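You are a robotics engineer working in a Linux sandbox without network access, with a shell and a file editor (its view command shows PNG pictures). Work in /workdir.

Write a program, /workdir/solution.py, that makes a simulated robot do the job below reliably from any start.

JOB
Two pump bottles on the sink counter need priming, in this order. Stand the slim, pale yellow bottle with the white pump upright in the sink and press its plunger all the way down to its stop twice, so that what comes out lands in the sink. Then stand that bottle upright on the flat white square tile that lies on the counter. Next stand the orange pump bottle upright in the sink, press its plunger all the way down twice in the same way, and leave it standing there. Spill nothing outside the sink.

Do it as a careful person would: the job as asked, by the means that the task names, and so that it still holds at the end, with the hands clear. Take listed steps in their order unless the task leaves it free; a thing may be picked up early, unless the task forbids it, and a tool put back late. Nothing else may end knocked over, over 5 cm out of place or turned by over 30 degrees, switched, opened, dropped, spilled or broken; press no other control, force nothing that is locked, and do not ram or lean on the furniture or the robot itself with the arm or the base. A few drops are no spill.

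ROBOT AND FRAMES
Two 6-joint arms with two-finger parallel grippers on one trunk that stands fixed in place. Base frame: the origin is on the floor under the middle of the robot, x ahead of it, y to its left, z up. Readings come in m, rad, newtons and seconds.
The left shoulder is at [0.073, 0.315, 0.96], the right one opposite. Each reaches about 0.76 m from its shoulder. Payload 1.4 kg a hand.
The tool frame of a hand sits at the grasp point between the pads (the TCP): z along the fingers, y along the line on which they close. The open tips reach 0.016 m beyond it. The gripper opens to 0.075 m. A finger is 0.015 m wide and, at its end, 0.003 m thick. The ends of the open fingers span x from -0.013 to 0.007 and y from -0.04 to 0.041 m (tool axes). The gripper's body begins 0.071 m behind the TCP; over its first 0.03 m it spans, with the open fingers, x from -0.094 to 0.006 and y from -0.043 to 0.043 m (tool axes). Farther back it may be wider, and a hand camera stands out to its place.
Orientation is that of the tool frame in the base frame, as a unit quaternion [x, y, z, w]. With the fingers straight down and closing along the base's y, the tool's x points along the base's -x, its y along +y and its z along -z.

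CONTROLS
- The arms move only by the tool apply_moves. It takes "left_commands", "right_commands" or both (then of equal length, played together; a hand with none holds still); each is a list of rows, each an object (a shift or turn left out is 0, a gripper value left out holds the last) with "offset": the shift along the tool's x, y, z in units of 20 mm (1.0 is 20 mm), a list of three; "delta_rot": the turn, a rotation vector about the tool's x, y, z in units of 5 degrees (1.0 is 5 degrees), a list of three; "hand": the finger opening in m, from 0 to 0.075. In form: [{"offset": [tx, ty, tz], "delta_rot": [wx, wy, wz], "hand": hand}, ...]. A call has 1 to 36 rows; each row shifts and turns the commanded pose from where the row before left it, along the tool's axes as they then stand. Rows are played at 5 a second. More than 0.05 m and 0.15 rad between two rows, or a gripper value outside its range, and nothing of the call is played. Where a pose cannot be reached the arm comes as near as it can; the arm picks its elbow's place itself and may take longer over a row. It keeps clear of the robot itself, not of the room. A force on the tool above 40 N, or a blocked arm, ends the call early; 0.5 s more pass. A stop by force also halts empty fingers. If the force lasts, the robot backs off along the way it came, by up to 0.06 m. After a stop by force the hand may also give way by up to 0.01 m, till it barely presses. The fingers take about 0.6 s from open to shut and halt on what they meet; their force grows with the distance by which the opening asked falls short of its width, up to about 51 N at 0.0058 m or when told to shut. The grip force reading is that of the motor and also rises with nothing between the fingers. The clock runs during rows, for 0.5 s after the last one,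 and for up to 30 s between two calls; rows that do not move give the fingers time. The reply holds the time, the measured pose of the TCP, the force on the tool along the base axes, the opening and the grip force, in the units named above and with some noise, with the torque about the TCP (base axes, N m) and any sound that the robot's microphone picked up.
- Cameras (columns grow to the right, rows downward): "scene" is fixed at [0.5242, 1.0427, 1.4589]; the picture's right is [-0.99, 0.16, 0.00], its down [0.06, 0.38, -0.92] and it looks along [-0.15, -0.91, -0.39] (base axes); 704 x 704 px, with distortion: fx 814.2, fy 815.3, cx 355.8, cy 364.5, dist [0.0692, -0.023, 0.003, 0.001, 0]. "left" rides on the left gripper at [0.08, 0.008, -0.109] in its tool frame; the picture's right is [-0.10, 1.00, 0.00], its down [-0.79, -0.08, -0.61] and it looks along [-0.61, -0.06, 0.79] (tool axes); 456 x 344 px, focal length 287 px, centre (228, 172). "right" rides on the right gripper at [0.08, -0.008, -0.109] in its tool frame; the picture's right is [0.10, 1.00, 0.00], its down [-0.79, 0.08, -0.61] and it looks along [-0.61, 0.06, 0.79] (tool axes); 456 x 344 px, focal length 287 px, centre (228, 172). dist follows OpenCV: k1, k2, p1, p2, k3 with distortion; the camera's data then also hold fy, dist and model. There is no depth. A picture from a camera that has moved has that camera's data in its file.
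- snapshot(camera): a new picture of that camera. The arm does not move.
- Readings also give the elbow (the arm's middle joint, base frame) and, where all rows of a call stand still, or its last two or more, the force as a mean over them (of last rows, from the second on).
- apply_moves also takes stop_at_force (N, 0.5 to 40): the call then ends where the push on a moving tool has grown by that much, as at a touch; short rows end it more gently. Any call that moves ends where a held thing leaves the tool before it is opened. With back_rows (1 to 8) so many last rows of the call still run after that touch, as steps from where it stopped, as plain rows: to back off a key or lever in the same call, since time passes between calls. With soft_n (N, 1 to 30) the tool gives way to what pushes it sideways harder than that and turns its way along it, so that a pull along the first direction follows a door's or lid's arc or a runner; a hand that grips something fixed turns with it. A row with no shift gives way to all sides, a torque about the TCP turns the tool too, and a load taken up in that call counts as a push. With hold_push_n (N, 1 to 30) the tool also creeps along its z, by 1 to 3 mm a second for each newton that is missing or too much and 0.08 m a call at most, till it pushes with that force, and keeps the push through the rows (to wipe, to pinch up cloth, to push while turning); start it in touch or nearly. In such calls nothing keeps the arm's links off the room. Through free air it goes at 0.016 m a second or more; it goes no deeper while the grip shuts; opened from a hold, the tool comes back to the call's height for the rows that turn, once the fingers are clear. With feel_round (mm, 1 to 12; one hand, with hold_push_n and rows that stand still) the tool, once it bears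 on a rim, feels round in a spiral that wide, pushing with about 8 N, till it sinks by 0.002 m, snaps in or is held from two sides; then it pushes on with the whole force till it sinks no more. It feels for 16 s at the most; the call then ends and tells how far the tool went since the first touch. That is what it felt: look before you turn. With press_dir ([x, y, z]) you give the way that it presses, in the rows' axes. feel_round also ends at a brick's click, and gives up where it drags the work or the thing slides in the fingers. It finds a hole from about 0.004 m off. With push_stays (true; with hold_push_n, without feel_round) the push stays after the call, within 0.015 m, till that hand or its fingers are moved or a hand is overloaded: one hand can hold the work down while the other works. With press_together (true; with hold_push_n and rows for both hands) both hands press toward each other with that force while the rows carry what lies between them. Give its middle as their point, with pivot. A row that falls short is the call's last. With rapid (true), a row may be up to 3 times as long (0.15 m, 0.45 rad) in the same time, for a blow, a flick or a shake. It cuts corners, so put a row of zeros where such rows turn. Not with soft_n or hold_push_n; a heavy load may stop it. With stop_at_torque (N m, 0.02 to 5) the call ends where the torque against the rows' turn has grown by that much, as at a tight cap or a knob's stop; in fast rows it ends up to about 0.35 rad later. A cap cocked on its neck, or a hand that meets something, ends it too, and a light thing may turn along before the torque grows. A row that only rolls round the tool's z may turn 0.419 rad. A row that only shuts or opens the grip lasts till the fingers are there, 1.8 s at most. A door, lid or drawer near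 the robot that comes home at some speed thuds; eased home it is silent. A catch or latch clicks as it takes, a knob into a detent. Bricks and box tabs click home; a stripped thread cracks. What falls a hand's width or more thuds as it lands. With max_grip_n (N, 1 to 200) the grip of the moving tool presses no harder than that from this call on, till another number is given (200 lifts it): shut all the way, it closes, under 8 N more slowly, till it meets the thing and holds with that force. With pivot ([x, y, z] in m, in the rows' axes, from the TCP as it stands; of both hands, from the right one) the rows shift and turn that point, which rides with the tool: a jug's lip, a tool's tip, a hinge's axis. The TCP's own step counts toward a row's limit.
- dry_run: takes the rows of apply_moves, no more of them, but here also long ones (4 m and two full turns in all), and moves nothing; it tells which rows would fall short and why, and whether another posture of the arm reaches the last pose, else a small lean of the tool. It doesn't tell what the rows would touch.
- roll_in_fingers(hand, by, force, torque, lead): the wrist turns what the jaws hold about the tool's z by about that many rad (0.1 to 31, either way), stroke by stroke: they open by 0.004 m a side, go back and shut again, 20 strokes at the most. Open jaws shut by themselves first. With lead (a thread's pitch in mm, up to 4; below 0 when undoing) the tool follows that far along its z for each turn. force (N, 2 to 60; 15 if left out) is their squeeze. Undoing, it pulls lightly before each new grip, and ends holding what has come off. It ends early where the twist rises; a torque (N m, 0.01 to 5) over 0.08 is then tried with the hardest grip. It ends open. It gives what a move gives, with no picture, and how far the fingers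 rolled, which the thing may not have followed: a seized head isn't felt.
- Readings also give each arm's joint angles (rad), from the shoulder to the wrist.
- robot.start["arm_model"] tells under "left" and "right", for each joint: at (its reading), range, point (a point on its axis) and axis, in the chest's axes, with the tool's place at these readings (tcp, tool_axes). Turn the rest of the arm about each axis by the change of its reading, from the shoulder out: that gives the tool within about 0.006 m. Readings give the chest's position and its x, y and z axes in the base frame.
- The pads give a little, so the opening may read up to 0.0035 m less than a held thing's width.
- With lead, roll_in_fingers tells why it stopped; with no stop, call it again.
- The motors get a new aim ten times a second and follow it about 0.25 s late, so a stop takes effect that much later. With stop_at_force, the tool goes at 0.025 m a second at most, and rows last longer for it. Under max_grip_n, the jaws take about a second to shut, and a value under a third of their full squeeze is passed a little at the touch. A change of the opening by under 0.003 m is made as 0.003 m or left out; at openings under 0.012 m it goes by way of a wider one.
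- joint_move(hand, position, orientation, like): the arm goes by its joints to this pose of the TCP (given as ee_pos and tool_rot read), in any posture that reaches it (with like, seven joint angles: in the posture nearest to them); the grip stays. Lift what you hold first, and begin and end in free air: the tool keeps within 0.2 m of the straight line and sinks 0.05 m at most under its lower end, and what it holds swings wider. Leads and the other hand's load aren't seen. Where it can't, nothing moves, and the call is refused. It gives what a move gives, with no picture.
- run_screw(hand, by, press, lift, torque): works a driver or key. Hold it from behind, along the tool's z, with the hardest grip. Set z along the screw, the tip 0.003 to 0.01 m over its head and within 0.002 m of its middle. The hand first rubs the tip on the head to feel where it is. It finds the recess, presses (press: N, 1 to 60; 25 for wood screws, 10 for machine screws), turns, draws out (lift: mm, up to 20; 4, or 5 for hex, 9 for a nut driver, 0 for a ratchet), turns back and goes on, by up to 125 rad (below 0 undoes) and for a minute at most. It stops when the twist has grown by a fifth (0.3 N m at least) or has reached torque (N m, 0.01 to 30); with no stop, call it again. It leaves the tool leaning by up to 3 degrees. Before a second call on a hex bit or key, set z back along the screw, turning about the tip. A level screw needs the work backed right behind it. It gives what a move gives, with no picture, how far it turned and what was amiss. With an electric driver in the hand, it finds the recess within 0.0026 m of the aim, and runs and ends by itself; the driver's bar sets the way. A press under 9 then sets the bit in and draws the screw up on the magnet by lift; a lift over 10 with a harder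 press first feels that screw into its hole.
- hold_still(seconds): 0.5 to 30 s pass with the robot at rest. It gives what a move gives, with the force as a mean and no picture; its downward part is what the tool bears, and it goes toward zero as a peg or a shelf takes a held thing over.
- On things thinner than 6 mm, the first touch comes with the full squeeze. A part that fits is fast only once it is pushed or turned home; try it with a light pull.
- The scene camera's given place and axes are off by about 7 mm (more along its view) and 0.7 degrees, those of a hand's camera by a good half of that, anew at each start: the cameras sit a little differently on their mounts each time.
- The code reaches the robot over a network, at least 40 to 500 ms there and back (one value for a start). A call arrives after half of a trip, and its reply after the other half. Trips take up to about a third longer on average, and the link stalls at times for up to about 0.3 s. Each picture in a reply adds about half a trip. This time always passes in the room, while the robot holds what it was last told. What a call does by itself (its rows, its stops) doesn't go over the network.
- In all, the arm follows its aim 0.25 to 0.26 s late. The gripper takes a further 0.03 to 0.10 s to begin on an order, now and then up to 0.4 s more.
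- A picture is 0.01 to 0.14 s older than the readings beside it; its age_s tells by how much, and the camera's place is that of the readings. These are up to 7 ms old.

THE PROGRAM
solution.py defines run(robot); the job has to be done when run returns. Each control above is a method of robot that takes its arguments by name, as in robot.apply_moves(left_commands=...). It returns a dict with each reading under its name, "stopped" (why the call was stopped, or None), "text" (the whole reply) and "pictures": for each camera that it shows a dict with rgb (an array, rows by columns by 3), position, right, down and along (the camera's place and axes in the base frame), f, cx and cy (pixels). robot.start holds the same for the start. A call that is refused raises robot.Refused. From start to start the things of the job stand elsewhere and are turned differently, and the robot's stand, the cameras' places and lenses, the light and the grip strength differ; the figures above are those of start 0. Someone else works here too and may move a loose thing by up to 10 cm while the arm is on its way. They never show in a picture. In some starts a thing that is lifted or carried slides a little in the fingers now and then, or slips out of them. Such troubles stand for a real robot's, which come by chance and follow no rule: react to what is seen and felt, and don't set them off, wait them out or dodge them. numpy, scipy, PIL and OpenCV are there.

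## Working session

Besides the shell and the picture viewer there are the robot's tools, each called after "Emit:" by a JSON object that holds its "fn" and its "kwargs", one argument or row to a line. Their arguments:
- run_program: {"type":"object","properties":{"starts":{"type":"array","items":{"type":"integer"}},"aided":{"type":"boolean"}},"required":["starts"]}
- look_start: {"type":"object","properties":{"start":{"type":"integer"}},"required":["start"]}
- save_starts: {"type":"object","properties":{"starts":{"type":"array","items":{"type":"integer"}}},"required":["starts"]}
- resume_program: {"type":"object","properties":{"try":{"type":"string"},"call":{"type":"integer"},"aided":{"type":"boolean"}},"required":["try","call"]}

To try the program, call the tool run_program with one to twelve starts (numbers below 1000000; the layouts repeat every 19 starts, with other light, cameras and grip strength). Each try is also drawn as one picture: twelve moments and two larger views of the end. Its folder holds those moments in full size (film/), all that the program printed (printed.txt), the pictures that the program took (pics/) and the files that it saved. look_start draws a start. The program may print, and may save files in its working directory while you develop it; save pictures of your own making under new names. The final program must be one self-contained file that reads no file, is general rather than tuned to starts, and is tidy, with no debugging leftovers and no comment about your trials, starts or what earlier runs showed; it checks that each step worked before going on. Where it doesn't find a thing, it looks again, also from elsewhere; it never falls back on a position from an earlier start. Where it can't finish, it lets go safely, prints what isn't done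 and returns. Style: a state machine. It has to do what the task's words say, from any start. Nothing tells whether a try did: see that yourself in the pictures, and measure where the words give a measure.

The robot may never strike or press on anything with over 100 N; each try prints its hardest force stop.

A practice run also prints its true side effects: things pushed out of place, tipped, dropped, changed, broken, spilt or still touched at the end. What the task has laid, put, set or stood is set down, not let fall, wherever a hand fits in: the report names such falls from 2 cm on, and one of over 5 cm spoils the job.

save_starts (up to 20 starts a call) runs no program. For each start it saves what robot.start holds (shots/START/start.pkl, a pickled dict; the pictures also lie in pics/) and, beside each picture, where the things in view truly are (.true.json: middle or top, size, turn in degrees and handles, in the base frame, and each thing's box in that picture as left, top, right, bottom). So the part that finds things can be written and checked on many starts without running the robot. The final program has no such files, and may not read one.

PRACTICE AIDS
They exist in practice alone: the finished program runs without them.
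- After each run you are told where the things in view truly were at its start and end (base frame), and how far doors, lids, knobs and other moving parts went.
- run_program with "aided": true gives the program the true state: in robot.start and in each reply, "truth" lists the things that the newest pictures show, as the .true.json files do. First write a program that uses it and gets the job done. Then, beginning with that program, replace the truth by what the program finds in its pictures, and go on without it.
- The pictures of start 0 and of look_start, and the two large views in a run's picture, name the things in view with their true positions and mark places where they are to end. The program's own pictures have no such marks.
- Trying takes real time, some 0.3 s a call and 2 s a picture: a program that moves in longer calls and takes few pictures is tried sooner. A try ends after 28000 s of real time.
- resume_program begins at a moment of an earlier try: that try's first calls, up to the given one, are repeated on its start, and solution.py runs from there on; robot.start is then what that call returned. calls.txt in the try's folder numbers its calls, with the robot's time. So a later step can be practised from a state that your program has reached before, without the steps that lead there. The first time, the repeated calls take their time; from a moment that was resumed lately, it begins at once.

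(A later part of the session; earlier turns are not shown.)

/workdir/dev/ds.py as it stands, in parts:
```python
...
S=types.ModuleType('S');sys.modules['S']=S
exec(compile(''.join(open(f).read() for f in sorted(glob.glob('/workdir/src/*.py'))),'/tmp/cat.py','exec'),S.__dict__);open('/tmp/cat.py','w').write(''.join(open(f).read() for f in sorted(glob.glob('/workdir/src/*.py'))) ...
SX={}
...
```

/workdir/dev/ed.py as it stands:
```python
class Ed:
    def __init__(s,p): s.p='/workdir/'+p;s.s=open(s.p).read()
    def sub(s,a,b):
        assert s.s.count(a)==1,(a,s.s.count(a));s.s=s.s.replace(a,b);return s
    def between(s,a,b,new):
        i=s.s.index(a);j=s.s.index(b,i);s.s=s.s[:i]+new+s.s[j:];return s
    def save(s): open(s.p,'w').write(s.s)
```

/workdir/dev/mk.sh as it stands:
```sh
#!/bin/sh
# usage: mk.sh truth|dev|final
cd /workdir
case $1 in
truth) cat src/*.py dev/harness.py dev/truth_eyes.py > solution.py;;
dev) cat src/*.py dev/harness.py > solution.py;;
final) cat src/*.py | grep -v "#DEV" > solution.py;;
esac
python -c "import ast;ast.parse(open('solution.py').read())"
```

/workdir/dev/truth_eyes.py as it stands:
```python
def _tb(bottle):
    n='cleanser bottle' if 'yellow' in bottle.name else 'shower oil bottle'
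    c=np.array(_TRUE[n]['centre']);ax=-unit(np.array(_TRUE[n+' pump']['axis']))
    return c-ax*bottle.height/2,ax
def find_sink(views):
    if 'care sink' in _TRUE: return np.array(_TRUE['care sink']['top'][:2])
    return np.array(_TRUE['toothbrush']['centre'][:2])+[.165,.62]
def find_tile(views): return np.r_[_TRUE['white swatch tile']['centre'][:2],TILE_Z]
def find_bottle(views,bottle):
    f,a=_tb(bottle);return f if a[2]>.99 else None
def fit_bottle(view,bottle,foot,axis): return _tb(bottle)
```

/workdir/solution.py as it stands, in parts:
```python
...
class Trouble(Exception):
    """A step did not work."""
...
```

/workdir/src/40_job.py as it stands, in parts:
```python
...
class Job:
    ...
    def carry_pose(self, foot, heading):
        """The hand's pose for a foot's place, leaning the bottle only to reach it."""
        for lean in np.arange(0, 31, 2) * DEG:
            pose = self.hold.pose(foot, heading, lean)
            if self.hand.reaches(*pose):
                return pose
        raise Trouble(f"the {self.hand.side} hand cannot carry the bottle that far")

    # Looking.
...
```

```bash
cd /workdir/dev && cp -r ../src /tmp/src_016 && python - <<'E'
from ed import Ed
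Ed('src/40_job.py').sub('''                return pose
        raise Trouble(f"the {self.hand.side} hand cannot carry''','''                return pose
        self.ruled_out.add((self.bottle, self.hand, self.trip.place))
        raise Trouble(f"the {self.hand.side} hand cannot carry''').save()
import glob,re
fs=sorted(glob.glob('/workdir/src/*.py'))
for i,f in enumerate(fs):
    s=open(f).read().strip('\n')+'\n'
    if i: s='\n\n'+s
    open(f,'w').write(s)
E
./mk.sh final; cd ..; grep -n -B3 "^# ---" solution.py | cat -A | cut -c1-60; grep -n -B3 "^class Hand" solution.py; python -m pyflakes solution.py 2>&1 | head; cd dev; head -c 1500 fuzz.py; time python fuzz.py ms 895 905 2>&1 | tail -20
```

```text
70-        return self.height - GRIP_DEPTH$
71-$
72-$
73:# -------------------------------------------------------
--$
101-    return np.hypot(a[0] - b[0], a[1] - b[1])$
102-$
103-$
104:# ------------------------------------------------------
--$
259-    return skew$
260-$
261-$
262:# ------------------------------------------------------
--$
501-    return travels[np.argmax(edges - (gaps / 0.01) ** 2)
502-$
503-$
504:# ------------------------------------------------------
--$
573-    return best[1] if merit(best) > 0.45 else None$
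574-$
575-$
576:# ------------------------------------------------------
--$
801-        self.grip(*np.minimum(width + np.array([0.001, 0
802-$
803-$
804:# ------------------------------------------------------
739-        self.play([self.sent] * len(openings), openings)
740-
741-
742:class Hand(Arm):
python3.13: No module named pyflakes
# kinematic stand-in with perfect eyes: random moved things, slips, stops and blind spells
import os;os.environ['OMP_NUM_THREADS']=os.environ['OPENBLAS_NUM_THREADS']='1'
from ds import *
import traceback,io,contextlib,multiprocessing as mp
UP=S.UP
class V:
    def __init__(s,h): s.h=h
    def into(s,k): return s
    def past(s,k): return s
class Sim:
    Refused=type('Refused',(Exception,),{})
    def __init__(s,seed,mode):
        s.g=g=np.random.default_rng(seed);n=seed%19;s.mode=mode;s.notes=set();s.hits={}
        s.start=pickle.load(open(f'/workdir/shots/{n}/start.pkl','rb'));T=layout(n);s.calls=0
        s.sink=np.array(T['care sink']['top'][:2])
        s.P={'y':np.r_[T['cleanser bottle']['centre'][:2],.88],'o':np.r_[T['shower oil bottle']['centre'][:2],.88],'t':np.r_[T['white swatch tile']['centre'][:2],.888]}
        s.obs=[(t['name'],np.array(t['centre']),max(t['size'][:2])/2,t['foot_top_z'][1]) for t in T.values() if 'foot_top_z' in t and .87<t['foot_top_z'][0]<.9 and not re.search('cleanser|oil b|swatch',t['name'])]
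        s.p={h:np.array(s.start[h+'_ee_pos']) for h in('left','right')};s.R={h:Rot.from_quat(s.start[h+'_tool_rot']).as_matrix() for h in s.p};s.w={h:.075 for h in s.p};s.held={};s.read={}
        s.when=g.integers(0,130) if g.random()<.5 else g.integers(0,16);s.load=0
        s.warp={h:np.r_[g.normal(0,.02,2),0] for h in s.p}
    def wp(s,h,p): return s.warp[h]*np.hypot(p[0]-.07,p[1]-(.3 if h=='left' else -.3))*(.6 if s.p[h][0]>.35 else .1)
    def su0 bad of 10
real	0m8.136s
user	0m15.445s
sys	0m0.100s
```

Emit:
{"fn": "run_program", "kwargs": {
  "starts": [2000,2001,2002,2003,2004,2005,2006,2007,2008,2009],
  "aided": false
}}

```text
start 2000: the program ran to its end; ended at 286 s after 208 calls; force stops 0; side effects: none; picture: runs/017_start2000/film.png
truly, at the start (base frame, m): cleanser bottle middle [0.636, 0.273, 0.966], turned -72.0 degrees; care sink top [0.695, -0.01, 0.724], turned -90.0 degrees; cleanser bottle pump middle [0.634, 0.272, 1.079], slid to -0.0 (shut 0.0, open 0.013); white swatch tile middle [0.583, -0.47, 0.884], turned 26.0 degrees; shower oil bottle middle [0.484, -0.157, 0.969], turned 60.0 degrees; shower oil bottle pump middle [0.486, -0.158, 1.084], slid to -0.0 (shut 0.0, open 0.013); nail brush middle [0.536, 0.4, 0.893], turned -75.0 degrees; measuring beaker middle [0.636, -0.34, 0.935], turned -90.0 degrees; thermometer stand middle [0.616, 0.48, 0.925], turned -90.0 degrees; bath thermometer key middle [0.604, 0.48, 1.027], slid to -0.0 (shut 0.0, open 0.003); bath thermometer middle [0.616, 0.48, 0.98], turned -90.0 degrees; soap drawer middle [0.608, 0.485, 0.747], slid to 0.0 (shut 0.0, open 0.366); dental drawer middle [0.608, -0.51, 0.747], slid to 0.0 (shut 0.0, open 0.366); toothbrush middle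 [0.53, -0.63, 0.889], turned 0.0 degrees; white electric toothbrush middle [0.7, -0.54, 0.994], turned -90.0 degrees; sensor soap dispenser middle [0.786, 0.36, 0.977], turned -90.0 degrees
truly, at the end (base frame, m): cleanser bottle middle [0.58, -0.465, 0.974], turned -136.0 degrees; care sink top [0.695, -0.01, 0.724], turned -90.0 degrees; cleanser bottle pump middle [0.579, -0.464, 1.087], slid to -0.0 (shut 0.0, open 0.013); white swatch tile middle [0.583, -0.47, 0.884], turned 26.0 degrees; shower oil bottle middle [0.591, -0.143, 0.813], turned 65.0 degrees; shower oil bottle pump middle [0.593, -0.144, 0.928], slid to -0.0 (shut 0.0, open 0.013); nail brush middle [0.536, 0.4, 0.893], turned -75.0 degrees; bath thermometer key middle [0.604, 0.48, 1.027], slid to -0.0 (shut 0.0, open 0.003); bath thermometer middle [0.616, 0.48, 0.98], turned -90.0 degrees; measuring beaker middle [0.636, -0.34, 0.935], turned -90.0 degrees; thermometer stand middle [0.616, 0.48, 0.925], turned -90.0 degrees
truly, parts that move: cleanser bottle pump slides from 0 (shut) to 13 (open) mm: -0 at the start, -0 to 13 on the way, -0 at the end; shower oil bottle pump slides from 0 (shut) to 13 (open) mm: -0 at the start, -0 to 13 on the way, -0 at the end; bath thermometer key slides from 0 (shut) to 3 (open) mm: -0 at the start, -0 to -0 on the way, -0 at the end; soap drawer slides from 0 (shut) to 366 (open) mm: 0 at the start, 0 to 0 on the way, 0 at the end; dental drawer slides from 0 (shut) to 366 (open) mm: 0 at the start, 0 to 0 on the way, 0 at the end; sensor soap dispenser switch turns from 0 (shut) to 56 (open) degrees: -0 at the start, -0 to -0 on the way, -0 at the end; swan neck tap heat knob turns from 0 (shut) to 90 (open) degrees: 0 at the start, 0 to 0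 on the way, 0 at the end; swan neck tap lever turns from 0 (shut) to 60 (open) degrees: 0 at the start, 0 to 0 on the way, 0 at the end

start 2001: the program ran to its end; ended at 287 s after 212 calls; force stops 0; side effects: none; picture: runs/017_start2001/film.png
truly, at the start (base frame, m): cleanser bottle middle [0.506, 0.357, 0.966], turned 18.0 degrees; care sink top [0.645, -0.01, 0.724], turned -90.0 degrees; cleanser bottle pump middle [0.507, 0.355, 1.079], slid to -0.0 (shut 0.0, open 0.013); white swatch tile middle [0.456, -0.313, 0.884], turned -163.0 degrees; shower oil bottle middle [0.452, -0.132, 0.969], turned 128.0 degrees; shower oil bottle pump middle [0.454, -0.131, 1.084], slid to -0.0 (shut 0.0, open 0.013); soap drawer middle [0.558, 0.485, 0.747], slid to 0.0 (shut 0.0, open 0.366); wax pot middle [0.52, 0.72, 0.925], turned -90.0 degrees; bath thermometer middle [0.59, 0.528, 0.98], turned -90.0 degrees; measuring beaker middle [0.61, -0.292, 0.935], turned -90.0 degrees; dental drawer middle [0.558, -0.51, 0.747], slid to 0.0 (shut 0.0, open 0.366); toothbrush middle [0.48, -0.63, 0.889], turned 0.0 degrees; white electric toothbrush middle [0.65, -0.54, 0.994], turned -90.0 degrees
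truly, at the end (base frame, m): cleanser bottle middle [0.451, -0.31, 0.974], turned -55.0 degrees; care sink top [0.645, -0.01, 0.724], turned -90.0 degrees; cleanser bottle pump middle [0.45, -0.311, 1.087], slid to -0.0 (shut 0.0, open 0.013); white swatch tile middle [0.456, -0.313, 0.884], turned -163.0 degrees; shower oil bottle middle [0.542, -0.148, 0.813], turned 123.0 degrees; shower oil bottle pump middle [0.543, -0.147, 0.928], slid to -0.0 (shut 0.0, open 0.013); nail brush middle [0.51, 0.448, 0.893], turned -75.0 degrees; measuring beaker middle [0.61, -0.292, 0.935], turned -90.0 degrees; bath thermometer middle [0.59, 0.528, 0.98], turned -90.0 degrees; thermometer stand middle [0.59, 0.528, 0.925], turned -90.0 degrees
truly, parts that move: cleanser bottle pump slides from 0 (shut) to 13 (open) mm: -0 at the start, -0 to 13 on the way, -0 at the end; shower oil bottle pump slides from 0 (shut) to 13 (open) mm: -0 at the start, -0 to 13 on the way, -0 at the end; soap drawer slides from 0 (shut) to 366 (open) mm: 0 at the start, 0 to 0 on the way, 0 at the end; dental drawer slides from 0 (shut) to 366 (open) mm: 0 at the start, 0 to 0 on the way, 0 at the end; bath thermometer key slides from 0 (shut) to 3 (open) mm: -0 at the start, -0 to -0 on the way, -0 at the end; sensor soap dispenser switch turns from 0 (shut) to 56 (open) degrees: -0 at the start, -0 to -0 on the way, -0 at the end; wax warmer heat dial turns from 0 (shut) to 180 (open) degrees: 0 at the start, 0 to 0 on the way, 0 at the end; wax warmer lid turns from 0 (shut) to 100 (open) degrees: -0 at the start, -0 to -0 on the way, -0 at the end

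start 2002: the program ran to its end; ended at 341 s after 210 calls; force stops 0; side effects: none; picture: runs/017_start2002/film.png
truly, at the start (base frame, m): cleanser bottle middle [0.55, 0.295, 0.966], turned 4.0 degrees; cleanser bottle pump middle [0.55, 0.293, 1.079], slid to -0.0 (shut 0.0, open 0.013); white swatch tile middle [0.489, -0.459, 0.884], turned -8.0 degrees; shower oil bottle middle [0.443, -0.277, 0.969], turned 67.0 degrees; shower oil bottle pump middle [0.445, -0.278, 1.084], slid to -0.0 (shut 0.0, open 0.013); nail brush middle [0.51, 0.41, 0.893], turned -75.0 degrees; soap drawer middle [0.558, 0.435, 0.747], slid to 0.0 (shut 0.0, open 0.366); measuring beaker middle [0.61, -0.33, 0.935], turned -90.0 degrees; thermometer stand middle [0.59, 0.49, 0.925], turned -90.0 degrees; dental drawer middle [0.558, -0.56, 0.747], slid to 0.0 (shut 0.0, open 0.366); toothbrush middle [0.48, -0.68, 0.889], turned 0.0 degrees; bath thermometer key middle [0.578, 0.49, 1.027], slid to -0.0 (shut 0.0, open 0.003); bath thermometer middle [0.59, 0.49, 0.98], turned -90.0 degrees; white electric toothbrush middle [0.65, -0.59, 0.994], turned -90.0 degrees
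truly, at the end (base frame, m): cleanser bottle middle [0.481, -0.456, 0.974], turned -69.0 degrees; cleanser bottle pump middle [0.479, -0.457, 1.087], slid to -0.0 (shut 0.0, open 0.013); white swatch tile middle [0.489, -0.459, 0.884], turned -8.0 degrees; shower oil bottle middle [0.54, -0.191, 0.813], turned 75.0 degrees; shower oil bottle pump middle [0.542, -0.192, 0.928], slid to -0.0 (shut 0.0, open 0.013); nail brush middle [0.51, 0.41, 0.893], turned -75.0 degrees; bath thermometer key middle [0.578, 0.49, 1.027], slid to -0.0 (shut 0.0, open 0.003); bath thermometer middle [0.59, 0.49, 0.98], turned -90.0 degrees; measuring beaker middle [0.61, -0.33, 0.935], turned -90.0 degrees; thermometer stand middle [0.59, 0.49, 0.925], turned -90.0 degrees
truly, parts that move: cleanser bottle pump slides from 0 (shut) to 13 (open) mm: -0 at the start, -0 to 13 on the way, -0 at the end; shower oil bottle pump slides from 0 (shut) to 13 (open) mm: -0 at the start, -0 to 13 on the way, -0 at the end; soap drawer slides from 0 (shut) to 366 (open) mm: 0 at the start, 0 to 0 on the way, 0 at the end; dental drawer slides from 0 (shut) to 366 (open) mm: 0 at the start, 0 to 0 on the way, 0 at the end; bath thermometer key slides from 0 (shut) to 3 (open) mm: -0 at the start, -0 to -0 on the way, -0 at the end; sensor soap dispenser switch turns from 0 (shut) to 56 (open) degrees: -0 at the start, -0 to -0 on the way, -0 at the end; wax warmer lid turns from 0 (shut) to 100 (open) degrees: -0 at the start, -0 to -0 on the way, -0 at the end; swan neck tap heat knob turns from 0 (shut) to 90 (open) degrees: 0 at the start, 0 to 0 on the way, 0 at the end

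start 2003: the program ran to its end; ended at 282 s after 200 calls; force stops 0; side effects: none; picture: runs/017_start2003/film.png
truly, at the start (base frame, m): cleanser bottle middle [0.451, 0.228, 0.966], turned -152.0 degrees; care sink top [0.645, -0.01, 0.724], turned -90.0 degrees; cleanser bottle pump middle [0.45, 0.23, 1.079], slid to -0.0 (shut 0.0, open 0.013); white swatch tile middle [0.452, -0.391, 0.884], turned -32.0 degrees; shower oil bottle middle [0.453, -0.152, 0.969], turned -34.0 degrees; shower oil bottle pump middle [0.452, -0.154, 1.084], slid to -0.0 (shut 0.0, open 0.013); nail brush middle [0.51, 0.439, 0.893], turned -75.0 degrees; measuring beaker middle [0.61, -0.301, 0.935], turned -90.0 degrees; soap drawer middle [0.558, 0.485, 0.747], slid to 0.0 (shut 0.0, open 0.366); dental drawer middle [0.558, -0.51, 0.747], slid to 0.0 (shut 0.0, open 0.366); thermometer stand middle [0.59, 0.519, 0.925], turned -90.0 degrees; toothbrush middle [0.48, -0.63, 0.889], turned 0.0 degrees; bath thermometer key middle [0.578, 0.519, 1.027], slid to -0.0 (shut 0.0, open 0.003); bath thermometer middle [0.59, 0.519, 0.98], turned -90.0 degrees; white electric toothbrush middle [0.65, -0.54, 0.994], turned -90.0 degrees
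truly, at the end (base frame, m): cleanser bottle middle [0.456, -0.386, 0.974], turned 147.0 degrees; care sink top [0.645, -0.01, 0.724], turned -90.0 degrees; cleanser bottle pump middle [0.457, -0.385, 1.087], slid to -0.0 (shut 0.0, open 0.013); white swatch tile middle [0.452, -0.391, 0.884], turned -33.0 degrees; shower oil bottle middle [0.545, -0.143, 0.813], turned -34.0 degrees; shower oil bottle pump middle [0.544, -0.145, 0.928], slid to -0.0 (shut 0.0, open 0.013); nail brush middle [0.51, 0.439, 0.893], turned -75.0 degrees; bath thermometer key middle [0.578, 0.519, 1.027], slid to -0.0 (shut 0.0, open 0.003); measuring beaker middle [0.61, -0.301, 0.935], turned -90.0 degrees; bath thermometer middle [0.59, 0.519, 0.98], turned -90.0 degrees; thermometer stand middle [0.59, 0.519, 0.925], turned -90.0 degrees
truly, parts that move: cleanser bottle pump slides from 0 (shut) to 13 (open) mm: -0 at the start, -0 to 13 on the way, -0 at the end; shower oil bottle pump slides from 0 (shut) to 13 (open) mm: -0 at the start, -0 to 13 on the way, -0 at the end; soap drawer slides from 0 (shut) to 366 (open) mm: 0 at the start, 0 to 0 on the way, 0 at the end; dental drawer slides from 0 (shut) to 366 (open) mm: 0 at the start, 0 to 0 on the way, 0 at the end; bath thermometer key slides from 0 (shut) to 3 (open) mm: -0 at the start, -0 to -0 on the way, -0 at the end; sensor soap dispenser switch turns from 0 (shut) to 56 (open) degrees: -0 at the start, -0 to -0 on the way, -0 at the end; swan neck tap heat knob turns from 0 (shut) to 90 (open) degrees: 0 at the start, 0 to 0 on the way, 0 at the end; swan neck tap lever turns from 0 (shut) to 60 (open) degrees: 0 at the start, 0 to 0 on the way, 0 at the end

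start 2004: the program ran to its end; ended at 308 s after 212 calls; force stops 0; side effects: none; picture: runs/017_start2004/film.png
truly, at the start (base frame, m): cleanser bottle middle [0.549, 0.276, 0.966], turned 141.0 degrees; cleanser bottle pump middle [0.55, 0.277, 1.079], slid to -0.0 (shut 0.0, open 0.013); white swatch tile middle [0.51, -0.453, 0.884], turned -95.0 degrees; shower oil bottle middle [0.428, -0.161, 0.969], turned 46.0 degrees; shower oil bottle pump middle [0.429, -0.162, 1.084], slid to -0.0 (shut 0.0, open 0.013); nail brush middle [0.465, 0.4, 0.893], turned -75.0 degrees; measuring beaker middle [0.565, -0.34, 0.935], turned -90.0 degrees; thermometer stand middle [0.545, 0.48, 0.925], turned -90.0 degrees; bath thermometer middle [0.545, 0.48, 0.98], turned -90.0 degrees; soap drawer middle [0.558, 0.485, 0.747], slid to 0.0 (shut 0.0, open 0.366); dental drawer middle [0.558, -0.51, 0.747], slid to 0.0 (shut 0.0, open 0.366); toothbrush middle [0.48, -0.63, 0.889], turned 0.0 degrees; white electric toothbrush key middle [0.636, -0.54, 0.98], slid to -0.0 (shut 0.0, open 0.002); white electric toothbrush middle [0.65, -0.54, 0.994], turned -90.0 degrees
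truly, at the end (base frame, m): cleanser bottle middle [0.504, -0.462, 0.974], turned 58.0 degrees; cleanser bottle pump middle [0.505, -0.463, 1.087], slid to -0.0 (shut 0.0, open 0.013); white swatch tile middle [0.51, -0.453, 0.884], turned -95.0 degrees; shower oil bottle middle [0.545, -0.147, 0.813], turned 46.0 degrees; shower oil bottle pump middle [0.547, -0.148, 0.928], slid to -0.0 (shut 0.0, open 0.013); nail brush middle [0.465, 0.4, 0.893], turned -75.0 degrees; bath thermometer middle [0.545, 0.48, 0.98], turned -90.0 degrees; measuring beaker middle [0.565, -0.34, 0.935], turned -90.0 degrees; thermometer stand middle [0.545, 0.48, 0.925], turned -90.0 degrees
truly, parts that move: cleanser bottle pump slides from 0 (shut) to 13 (open) mm: -0 at the start, -0 to 13 on the way, -0 at the end; shower oil bottle pump slides from 0 (shut) to 13 (open) mm: -0 at the start, -0 to 13 on the way, -0 at the end; soap drawer slides from 0 (shut) to 366 (open) mm: 0 at the start, 0 to 0 on the way, 0 at the end; dental drawer slides from 0 (shut) to 366 (open) mm: 0 at the start, 0 to 0 on the way, 0 at the end; white electric toothbrush key slides from 0 (shut) to 2 (open) mm: -0 at the start, -0 to -0 on the way, -0 at the end; bath thermometer key slides from 0 (shut) to 3 (open) mm: -0 at the start, -0 to -0 on the way, -0 at the end; sensor soap dispenser switch turns from 0 (shut) to 56 (open) degrees: -0 at the start, -0 to -0 on the way, -0 at the end; swan neck tap heat knob turns from 0 (shut) to 90 (open) degrees: 0 at the start, 0 to 0 on the way, 0 at the end

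start 2005: the program ran to its end; ended at 298 s after 228 calls; force stops 0; side effects: none; picture: runs/017_start2005/film.png
truly, at the start (base frame, m): cleanser bottle middle [0.49, 0.306, 0.966], turned 99.0 degrees; cleanser bottle pump middle [0.492, 0.306, 1.079], slid to -0.0 (shut 0.0, open 0.013); white swatch tile middle [0.489, -0.307, 0.884], turned 94.0 degrees; shower oil bottle middle [0.485, -0.181, 0.969], turned -135.0 degrees; shower oil bottle pump middle [0.484, -0.18, 1.084], slid to -0.0 (shut 0.0, open 0.013); measuring beaker middle [0.62, -0.34, 0.935], turned -90.0 degrees; nail brush middle [0.52, 0.4, 0.893], turned -75.0 degrees; dental drawer middle [0.608, -0.51, 0.747], slid to 0.0 (shut 0.0, open 0.366); thermometer stand middle [0.6, 0.48, 0.925], turned -90.0 degrees; bath thermometer key middle [0.588, 0.48, 1.027], slid to -0.0 (shut 0.0, open 0.003); bath thermometer middle [0.6, 0.48, 0.98], turned -90.0 degrees; soap drawer middle [0.608, 0.485, 0.747], slid to 0.0 (shut 0.0, open 0.366); white electric toothbrush middle [0.7, -0.54, 0.994], turned -90.0 degrees
truly, at the end (base frame, m): cleanser bottle middle [0.483, -0.306, 0.974], turned 43.0 degrees; cleanser bottle pump middle [0.484, -0.307, 1.087], slid to -0.0 (shut 0.0, open 0.013); white swatch tile middle [0.489, -0.307, 0.884], turned 94.0 degrees; shower oil bottle middle [0.584, -0.144, 0.813], turned -132.0 degrees; shower oil bottle pump middle [0.583, -0.142, 0.928], slid to -0.0 (shut 0.0, open 0.013); measuring beaker middle [0.62, -0.34, 0.935], turned -90.0 degrees
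truly, parts that move: cleanser bottle pump slides from 0 (shut) to 13 (open) mm: -0 at the start, -0 to 13 on the way, -0 at the end; shower oil bottle pump slides from 0 (shut) to 13 (open) mm: -0 at the start, -0 to 13 on the way, -0 at the end; dental drawer slides from 0 (shut) to 366 (open) mm: 0 at the start, 0 to 0 on the way, 0 at the end; bath thermometer key slides from 0 (shut) to 3 (open) mm: -0 at the start, -0 to -0 on the way, -0 at the end; soap drawer slides from 0 (shut) to 366 (open) mm: 0 at the start, 0 to 0 on the way, 0 at the end; sensor soap dispenser switch turns from 0 (shut) to 56 (open) degrees: -0 at the start, -0 to -0 on the way, -0 at the end; wax warmer heat dial turns from 0 (shut) to 180 (open) degrees: 0 at the start, 0 to 0 on the way, 0 at the end; swan neck tap heat knob turns from 0 (shut) to 90 (open) degrees: 0 at the start, 0 to 0 on the way, 0 at the end

start 2006: the program ran to its end; ended at 309 s after 209 calls; force stops 0; side effects: lotion tipped; lotion on the floor; picture: runs/017_start2006/film.png
truly, at the start (base frame, m): cleanser bottle middle [0.597, 0.368, 0.966], turned -134.0 degrees; cleanser bottle pump middle [0.596, 0.369, 1.079], slid to -0.0 (shut 0.0, open 0.013); white swatch tile middle [0.442, -0.312, 0.884], turned -97.0 degrees; shower oil bottle middle [0.411, -0.081, 0.969], turned -97.0 degrees; shower oil bottle pump middle [0.409, -0.081, 1.084], slid to -0.0 (shut 0.0, open 0.013); nail brush middle [0.51, 0.466, 0.893], turned -75.0 degrees; measuring beaker middle [0.61, -0.274, 0.935], turned -90.0 degrees; soap drawer middle [0.558, 0.485, 0.747], slid to 0.0 (shut 0.0, open 0.366); dental drawer middle [0.558, -0.51, 0.747], slid to 0.0 (shut 0.0, open 0.366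); thermometer stand middle [0.59, 0.546, 0.925], turned -90.0 degrees; bath thermometer middle [0.59, 0.546, 0.98], turned -90.0 degrees; white electric toothbrush key middle [0.636, -0.54, 0.98], slid to -0.0 (shut 0.0, open 0.002); white electric toothbrush middle [0.65, -0.54, 0.994], turned -90.0 degrees
truly, at the end (base frame, m): cleanser bottle middle [0.441, -0.312, 0.974], turned 150.0 degrees; cleanser bottle pump middle [0.442, -0.31, 1.087], slid to -0.0 (shut 0.0, open 0.013); white swatch tile middle [0.442, -0.312, 0.884], turned -97.0 degrees; shower oil bottle middle [0.239, -0.745, 0.027], turned -78.0 degrees; nail brush middle [0.51, 0.466, 0.893], turned -75.0 degrees
truly, parts that move: cleanser bottle pump slides from 0 (shut) to 13 (open) mm: -0 at the start, -0 to 13 on the way, -0 at the end; shower oil bottle pump slides from 0 (shut) to 13 (open) mm: -0 at the start, -0 to -0 on the way, -0 at the end; soap drawer slides from 0 (shut) to 366 (open) mm: 0 at the start, 0 to 0 on the way, 0 at the end; dental drawer slides from 0 (shut) to 366 (open) mm: 0 at the start, 0 to 0 on the way, 0 at the end; white electric toothbrush key slides from 0 (shut) to 2 (open) mm: -0 at the start, -0 to -0 on the way, -0 at the end; bath thermometer key slides from 0 (shut) to 3 (open) mm: -0 at the start, -0 to -0 on the way, -0 at the end; sensor soap dispenser switch turns from 0 (shut) to 56 (open) degrees: -0 at the start, -0 to -0 on the way, -0 at the end; wax warmer heat dial turns from 0 (shut) to 180 (open) degrees: 0 at the start, 0 to 0 on the way, 0 at the end
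CARRY: the right arm was stopped: stopped in row 7 (right hand): the held thing left the tool; the commanded pose is now the measured one
The orange bottle is nowhere to be seen.
Not done: the orange bottle, pumped 0 of 2 times, is to end in the sink.

start 2007: the program ran to its end; ended at 292 s after 213 calls; force stops 0; side effects: none; picture: runs/017_start2007/film.png
truly, at the start (base frame, m): cleanser bottle middle [0.471, 0.457, 0.966], turned 23.0 degrees; care sink top [0.695, 0.04, 0.724], turned -90.0 degrees; cleanser bottle pump middle [0.472, 0.455, 1.079], slid to -0.0 (shut 0.0, open 0.013); white swatch tile middle [0.557, -0.348, 0.884], turned -174.0 degrees; shower oil bottle middle [0.55, -0.212, 0.969], turned -3.0 degrees; shower oil bottle pump middle [0.55, -0.214, 1.084], slid to -0.0 (shut 0.0, open 0.013); measuring beaker middle [0.66, -0.239, 0.935], turned -90.0 degrees; dental drawer middle [0.608, -0.46, 0.747], slid to 0.0 (shut 0.0, open 0.366); toothbrush middle [0.53, -0.58, 0.889], turned 0.0 degrees; soap drawer middle [0.608, 0.535, 0.747], slid to 0.0 (shut 0.0, open 0.366); bath thermometer middle [0.64, 0.581, 0.98], turned -90.0 degrees; white electric toothbrush middle [0.7, -0.49, 0.994], turned -90.0 degrees
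truly, at the end (base frame, m): cleanser bottle middle [0.541, -0.351, 0.974], turned -66.0 degrees; care sink top [0.695, 0.04, 0.724], turned -90.0 degrees; cleanser bottle pump middle [0.54, -0.352, 1.087], slid to -0.0 (shut 0.0, open 0.013); white swatch tile middle [0.557, -0.348, 0.884], turned -174.0 degrees; shower oil bottle middle [0.589, -0.098, 0.813], turned 6.0 degrees; shower oil bottle pump middle [0.589, -0.1, 0.928], slid to -0.0 (shut 0.0, open 0.013); nail brush middle [0.56, 0.501, 0.893], turned -75.0 degrees
truly, parts that move: cleanser bottle pump slides from 0 (shut) to 13 (open) mm: -0 at the start, -0 to 13 on the way, -0 at the end; shower oil bottle pump slides from 0 (shut) to 13 (open) mm: -0 at the start, -0 to 13 on the way, -0 at the end; dental drawer slides from 0 (shut) to 366 (open) mm: 0 at the start, 0 to 0 on the way, 0 at the end; soap drawer slides from 0 (shut) to 366 (open) mm: 0 at the start, 0 to 0 on the way, 0 at the end; bath thermometer key slides from 0 (shut) to 3 (open) mm: -0 at the start, -0 to -0 on the way, -0 at the end; sensor soap dispenser switch turns from 0 (shut) to 56 (open) degrees: -0 at the start, -0 to -0 on the way, -0 at the end; wax warmer heat dial turns from 0 (shut) to 180 (open) degrees: 0 at the start, 0 to 0 on the way, 0 at the end; wax warmer lid turns from 0 (shut) to 100 (open) degrees: -0 at the start, -0 to -0 on the way, -0 at the end

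start 2008: the program ran to its end; ended at 393 s after 212 calls; force stops 0; side effects: none; picture: runs/017_start2008/film.png
truly, at the start (base frame, m): cleanser bottle middle [0.646, 0.312, 0.966], turned -145.0 degrees; care sink top [0.695, 0.04, 0.724], turned -90.0 degrees; cleanser bottle pump middle [0.645, 0.313, 1.079], slid to -0.0 (shut 0.0, open 0.013); white swatch tile middle [0.535, -0.408, 0.884], turned -10.0 degrees; shower oil bottle middle [0.466, -0.238, 0.969], turned -84.0 degrees; shower oil bottle pump middle [0.464, -0.238, 1.084], slid to -0.0 (shut 0.0, open 0.013); nail brush middle [0.542, 0.45, 0.893], turned -75.0 degrees; measuring beaker middle [0.642, -0.29, 0.935], turned -90.0 degrees; soap drawer middle [0.608, 0.535, 0.747], slid to 0.0 (shut 0.0, open 0.366); bath thermometer middle [0.622, 0.53, 0.98], turned -90.0 degrees; toothbrush middle [0.53, -0.58, 0.889], turned 0.0 degrees; dental drawer middle [0.608, -0.46, 0.747], slid to 0.0 (shut 0.0, open 0.366); sensor soap dispenser middle [0.786, 0.41, 0.977], turned -90.0 degrees; white electric toothbrush middle [0.7, -0.49, 0.994], turned -90.0 degrees
truly, at the end (base frame, m): cleanser bottle middle [0.53, -0.405, 0.974], turned 146.0 degrees; care sink top [0.695, 0.04, 0.724], turned -90.0 degrees; cleanser bottle pump middle [0.531, -0.404, 1.087], slid to -0.0 (shut 0.0, open 0.013); white swatch tile middle [0.535, -0.408, 0.884], turned -10.0 degrees; shower oil bottle middle [0.586, -0.1, 0.813], turned -77.0 degrees; shower oil bottle pump middle [0.584, -0.101, 0.928], slid to -0.0 (shut 0.0, open 0.013); nail brush middle [0.542, 0.45, 0.893], turned -75.0 degrees; bath thermometer middle [0.622, 0.53, 0.98], turned -90.0 degrees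; measuring beaker middle [0.642, -0.29, 0.935], turned -90.0 degrees
truly, parts that move: cleanser bottle pump slides from 0 (shut) to 13 (open) mm: -0 at the start, -0 to 13 on the way, -0 at the end; shower oil bottle pump slides from 0 (shut) to 13 (open) mm: -0 at the start, -0 to 13 on the way, -0 at the end; soap drawer slides from 0 (shut) to 366 (open) mm: 0 at the start, 0 to 0 on the way, 0 at the end; dental drawer slides from 0 (shut) to 366 (open) mm: 0 at the start, 0 to 0 on the way, 0 at the end; bath thermometer key slides from 0 (shut) to 3 (open) mm: -0 at the start, -0 to -0 on the way, -0 at the end; sensor soap dispenser switch turns from 0 (shut) to 56 (open) degrees: -0 at the start, -0 to -0 on the way, -0 at the end; swan neck tap heat knob turns from 0 (shut) to 90 (open) degrees: 0 at the start, 0 to 0 on the way, 0 at the end; swan neck tap lever turns from 0 (shut) to 60 (open) degrees: 0 at the start, 0 to 0 on the way, 0 at the end

start 2009: the program ran to its end; ended at 430 s after 279 calls; force stops 0; side effects: none; picture: runs/017_start2009/film.png
truly, at the start (base frame, m): cleanser bottle middle [0.515, 0.312, 0.966], turned -180.0 degrees; cleanser bottle pump middle [0.515, 0.314, 1.079], slid to -0.0 (shut 0.0, open 0.013); white swatch tile middle [0.497, -0.322, 0.884], turned 67.0 degrees; shower oil bottle middle [0.486, -0.083, 0.969], turned -67.0 degrees; shower oil bottle pump middle [0.484, -0.084, 1.084], slid to -0.0 (shut 0.0, open 0.013); toothbrush middle [0.53, -0.48, 0.889], turned 0.0 degrees; dental drawer middle [0.608, -0.36, 0.747], slid to 0.0 (shut 0.0, open 0.366); measuring beaker middle [0.628, -0.19, 0.935], turned -90.0 degrees; white electric toothbrush middle [0.7,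 -0.39, 0.994], turned -90.0 degrees; nail brush middle [0.528, 0.55, 0.893], turned -75.0 degrees; rolled face cloth middle [0.558, -0.63, 0.899]; toothbrush charger middle [0.82, -0.39, 0.902], turned -90.0 degrees; aroma diffuser key middle [0.735, -0.574, 0.905], slid to -0.0 (shut 0.0, open 0.003)
truly, at the end (base frame, m): cleanser bottle middle [0.496, -0.317, 0.974], turned 105.0 degrees; cleanser bottle pump middle [0.498, -0.316, 1.087], slid to -0.0 (shut 0.0, open 0.013); white swatch tile middle [0.497, -0.322, 0.884], turned 67.0 degrees; shower oil bottle middle [0.594, -0.001, 0.813], turned -63.0 degrees; shower oil bottle pump middle [0.593, -0.002, 0.928], slid to -0.0 (shut 0.0, open 0.013); toothbrush middle [0.53, -0.48, 0.889], turned 0.0 degrees; measuring beaker middle [0.628, -0.19, 0.935], turned -90.0 degrees
truly, parts that move: cleanser bottle pump slides from 0 (shut) to 13 (open) mm: -0 at the start, -0 to 13 on the way, -0 at the end; shower oil bottle pump slides from 0 (shut) to 13 (open) mm: -0 at the start, -0 to 13 on the way, -0 at the end; dental drawer slides from 0 (shut) to 366 (open) mm: 0 at the start, 0 to 0 on the way, 0 at the end; aroma diffuser key slides from 0 (shut) to 3 (open) mm: -0 at the start, -0 to -0 on the way, -0 at the end; bath thermometer key slides from 0 (shut) to 3 (open) mm: -0 at the start, -0 to -0 on the way, -0 at the end; sensor soap dispenser switch turns from 0 (shut) to 56 (open) degrees: -0 at the start, -0 to -0 on the way, -0 at the end; swan neck tap heat knob turns from 0 (shut) to 90 (open) degrees: 0 at the start, 0 to 0 on the way, 0 at the end; swan neck tap lever turns from 0 (shut) to 60 (open) degrees: 0 at the start, 0 to 0 on the way, 0 at the end
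PICK: the pale yellow bottle slid in the fingers
RECOVER: the right arm was stopped: stopped in row 1 (right hand): the held thing left the tool; the commanded pose is now the measured one
PICK: the pale yellow bottle slid in the fingers
```

View /workdir/runs/017_start2006/film.png

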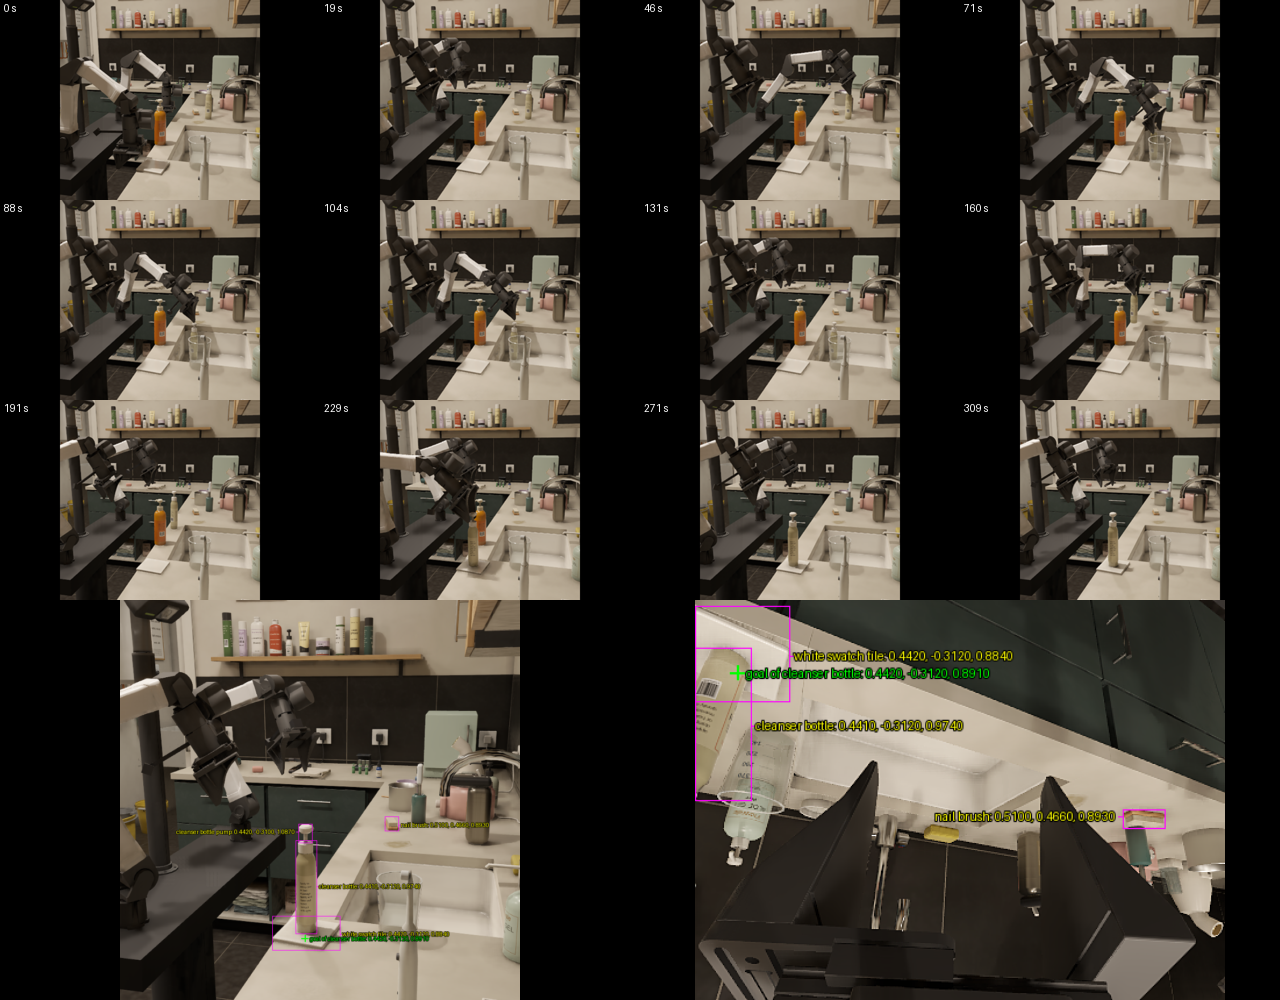

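```bash
cd /workdir/runs/017_start2006 && ls . film | head -60 && ls pics | tail -60 | tr '\n' ' ' && sed -n 135,185p calls.txt | cut -c1-260
```

```text
.:
calls.txt
film
film.png
pics
printed.txt
solution.py

film:
00_0s.png
01_19s.png
02_46s.png
03_71s.png
04_88s.png
05_104s.png
06_131s.png
07_160s.png
08_191s.png
09_229s.png
10_271s.png
11_309s.png
164_right.json 164_right.png 167_right.json 167_right.png 169_right.json 169_right.png 172_right.json 172_right.png 177_right.json 177_right.png 181_right.json 181_right.png 184_right.json 184_right.png 186_right.json 186_right.png 191_right.json 191_right.png 193_right.json 193_right.png 196_right.json 196_right.png 199_right.json 199_right.png 205_right.json 205_right.png 207_right.json 207_right.png 209_left.json 209_left.png 212_left.json 212_left.png 214_left.json 214_left.png 216_left.json 216_left.png 218_right.json 218_right.png 220_right.json 220_right.png 222_right.json 222_right.png 225_right.json 225_right.png 227_left.json 227_left.png 229_left.json 229_left.png 231_left.json 231_left.png 233_left.json 233_left.png 236_right.json 236_right.png 238_right.json 238_right.png 240_right.json 240_right.png 242_right.json 242_right.png 135 199.6 s apply_moves
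136 200.9 s apply_moves
137 202.1 s apply_moves
138 202.3 s snapshot
139 204.5 s apply_moves
140 206.2 s apply_moves
141 206.3 s snapshot
142 212.3 s apply_moves
143 212.4 s snapshot
144 216.9 s apply_moves
145 217.1 s snapshot
146 219.3 s apply_moves
147 221.1 s apply_moves
148 222.6 s apply_moves
149 223.4 s apply_moves
150 223.6 s snapshot
151 227.6 s apply_moves
152 229.0 s apply_moves
153 229.1 s snapshot
154 232.2 s apply_moves
155 233.0 s apply_moves
156 233.2 s snapshot
157 235.5 s apply_moves
158 235.6 s snapshot
159 240.4 s apply_moves
160 241.2 s apply_moves
161 242.7 s apply_moves
162 242.8 s snapshot
163 244.8 s apply_moves
164 244.9 s snapshot
165 247.2 s apply_moves
166 248.5 s apply_moves
167 248.6 s snapshot
168 251.2 s apply_moves
169 252.9 s apply_moves
170 253.0 s snapshot
171 256.6 s apply_moves
172 258.3 s apply_moves
173 261.0 s apply_moves
174 262.8 s apply_moves
175 262.9 s snapshot
176 265.1 s apply_moves
177 265.2 s snapshot
178 269.5 s apply_moves
179 269.6 s snapshot
180 271.4 s apply_moves
181 271.5 s snapshot
182 273.3 s apply_moves
183 273.4 s snapshot
184 275.2 s apply_moves
185 275.4 s snapshot
```

```bash
cd /workdir && python - <<'E'
from PIL import Image
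import glob
fs=[f'runs/017_start2006/pics/{n}_right.png' for n in (191,193,196,199)]
W=Image.new('RGB',(456*3,344*3))
for i,f in enumerate(fs):
    W.paste(Image.open(f).resize((684,516)),((i%2)*684,(i//2)*516))
W.save('v/d2006.png')
E
cat dev/harness.py; cat dev/lg.py; cat dev/pi.py
```

```text
# ---- development harness
import pickle as _pk, sys as _sys, time as _time
_LOG=[];_TRUE={}
class _Proxy:
    def __init__(s,robot):
        s._r=robot;s.start=robot.start;s.Refused=robot.Refused;s._note(robot.start)
        _LOG.append(dict(kind='start',r=robot.start,tag='start',truth=dict(_TRUE)))
    def _note(s,r):
        for t in r.get('truth') or []: _TRUE[t['name']]=t
    def __getattr__(s,name):
        def call(**kw):
            f=_sys._getframe(1);tags=[];arm=job=None
            while f and f.f_code.co_name!='run':
                if not f.f_code.co_name.startswith('<'): tags.append(f.f_code.co_name)
                o=f.f_locals.get('self')
                if isinstance(o,Arm): arm=o
                if isinstance(o,Job): job=o
                f=f.f_back
            r=getattr(s._r,name)(**kw);s._note(r)
            e=dict(kind='snap' if name=='snapshot' else 'move',name=name,kw=kw,r=r,tag='/'.join(t for t in tags[::-1] if t not in('play','view_of')),truth=dict(_TRUE),cam=kw.get('camera'),cpu=_time.process_time())
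            if arm: e.update(side=arm.side,aim=arm.aim,sent=arm.sent,load=arm.load,trim=arm.trim,skew=arm.skew,reading=arm.reading if name=='snapshot' else r,mount=getattr(arm,'mount',None),offset=arm.offset.copy())
            if job: e.update(bottle=job.bottle.name,foot=job.bottle.foot,hold=job.hold and (job.hold.foot,job.hold.axis),sink=job.sink,tile=job.tile,goal=job.trip and job.trip.goal)
            _LOG.append(e);return r
        return call
_run=run
def run(robot):
    try: _run(_Proxy(robot))
    except Exception as x:
        import traceback;print('CRASH',repr(x)[:300],[(f.name,f.lineno) for f in traceback.extract_tb(x.__traceback__)][-5:])
    finally: _pk.dump(_LOG,open('log.pkl','wb'))
import pickle,sys,numpy as np,re
from scipy.spatial.transform import Rotation as Rot
L=pickle.load(open('runs/'+sys.argv[1]+'/log.pkl','rb'));pat=sys.argv[2] if len(sys.argv)>2 else ''
lo,hi=(int(sys.argv[3]),int(sys.argv[4])) if len(sys.argv)>3 else (0,9999)
f=lambda v,k=1000,d=0:'['+' '.join(f'{x*k:.{d}f}' for x in v)+']'
for i,e in enumerate(L):
    if e['kind']!='move' or not re.search(pat,e['tag']) or not lo<=i<=hi: continue
    r=e['r'];s=e['side'];p=np.array(r[s+'_ee_pos']);R=Rot.from_quat(r[s+'_tool_rot']).as_matrix()
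    o=f"{i} {r['t']} {s[0]} {e['tag'][-22:]} p{f(p)} e{f(p-e['aim'][0])} r{f(Rot.from_matrix(e['aim'][1].T@R).as_rotvec(),57.3,1)} L{e['load']:.1f} w{r[s+'_gripper_width']*1000:.1f}"
    n='cleanser bottle' if 'yellow' in e.get('bottle','') else 'shower oil bottle'
    T=e['truth']
    if n in T and n+' pump' in T:
        ax=-np.array(T[n+' pump']['axis']);c=np.array(T[n]['centre']);h=T[n]['size'][2]
        o+=f" | foot{f(c-ax*h/2)} ax{f(ax[:2],57.3)} col-tcp{f(c+ax*(h/2-.006)-p)} pump{T[n+' pump']['now']*1000:.1f}"
    if 'press' in e['tag']: o+=f" Fz{r[s+'_wrist_force'][2]}"
    extra=[f'{k}:{v}' for k,v in r.items() if not re.match('left|right|chest|t$|text|truth|pictures',k) and v]
    print(o,*extra)
import sys,pickle,numpy as np,cv2,re
sys.path.insert(0,'/workdir/dev');from vw import sheet
ims=[];k=float(sys.argv[1]);cols=int(sys.argv[2])
for a in sys.argv[3:]:
    r,ids=a.split(':');r=r.replace('_','_start')
    L=pickle.load(open(f'runs/{r}/log.pkl','rb'))
    for i in map(int,ids.split(',')):
        e=L[i];im=e['r']['pictures'][e['cam']]['rgb'][::-1,::-1,::-1].copy()
        im=cv2.resize(im,None,fx=k,fy=k,interpolation=cv2.INTER_CUBIC)
        cv2.putText(im,f"{r[9:]} {i} {e['cam'][0]} {e['tag']}",(4,14),0,.5,(0,255,255));ims.append(im)
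sheet(ims,cols,'v/a.png')
```

View /workdir/v/d2006.png

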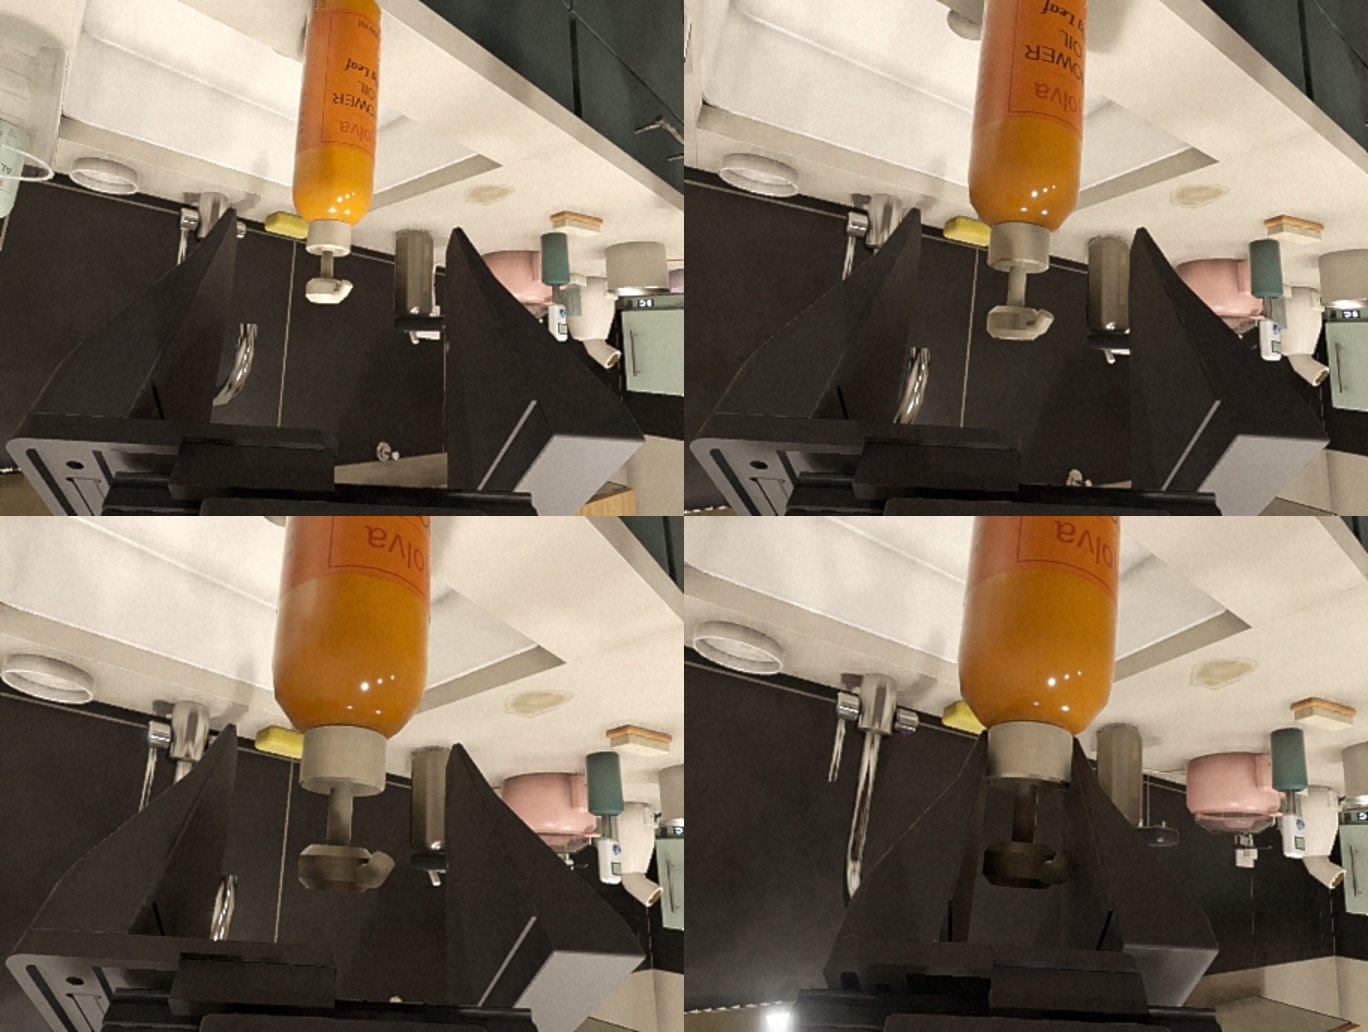

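```bash
cd /workdir && cp solution.py /tmp/final_017.py && dev/mk.sh dev
```

```text
(no output)
```

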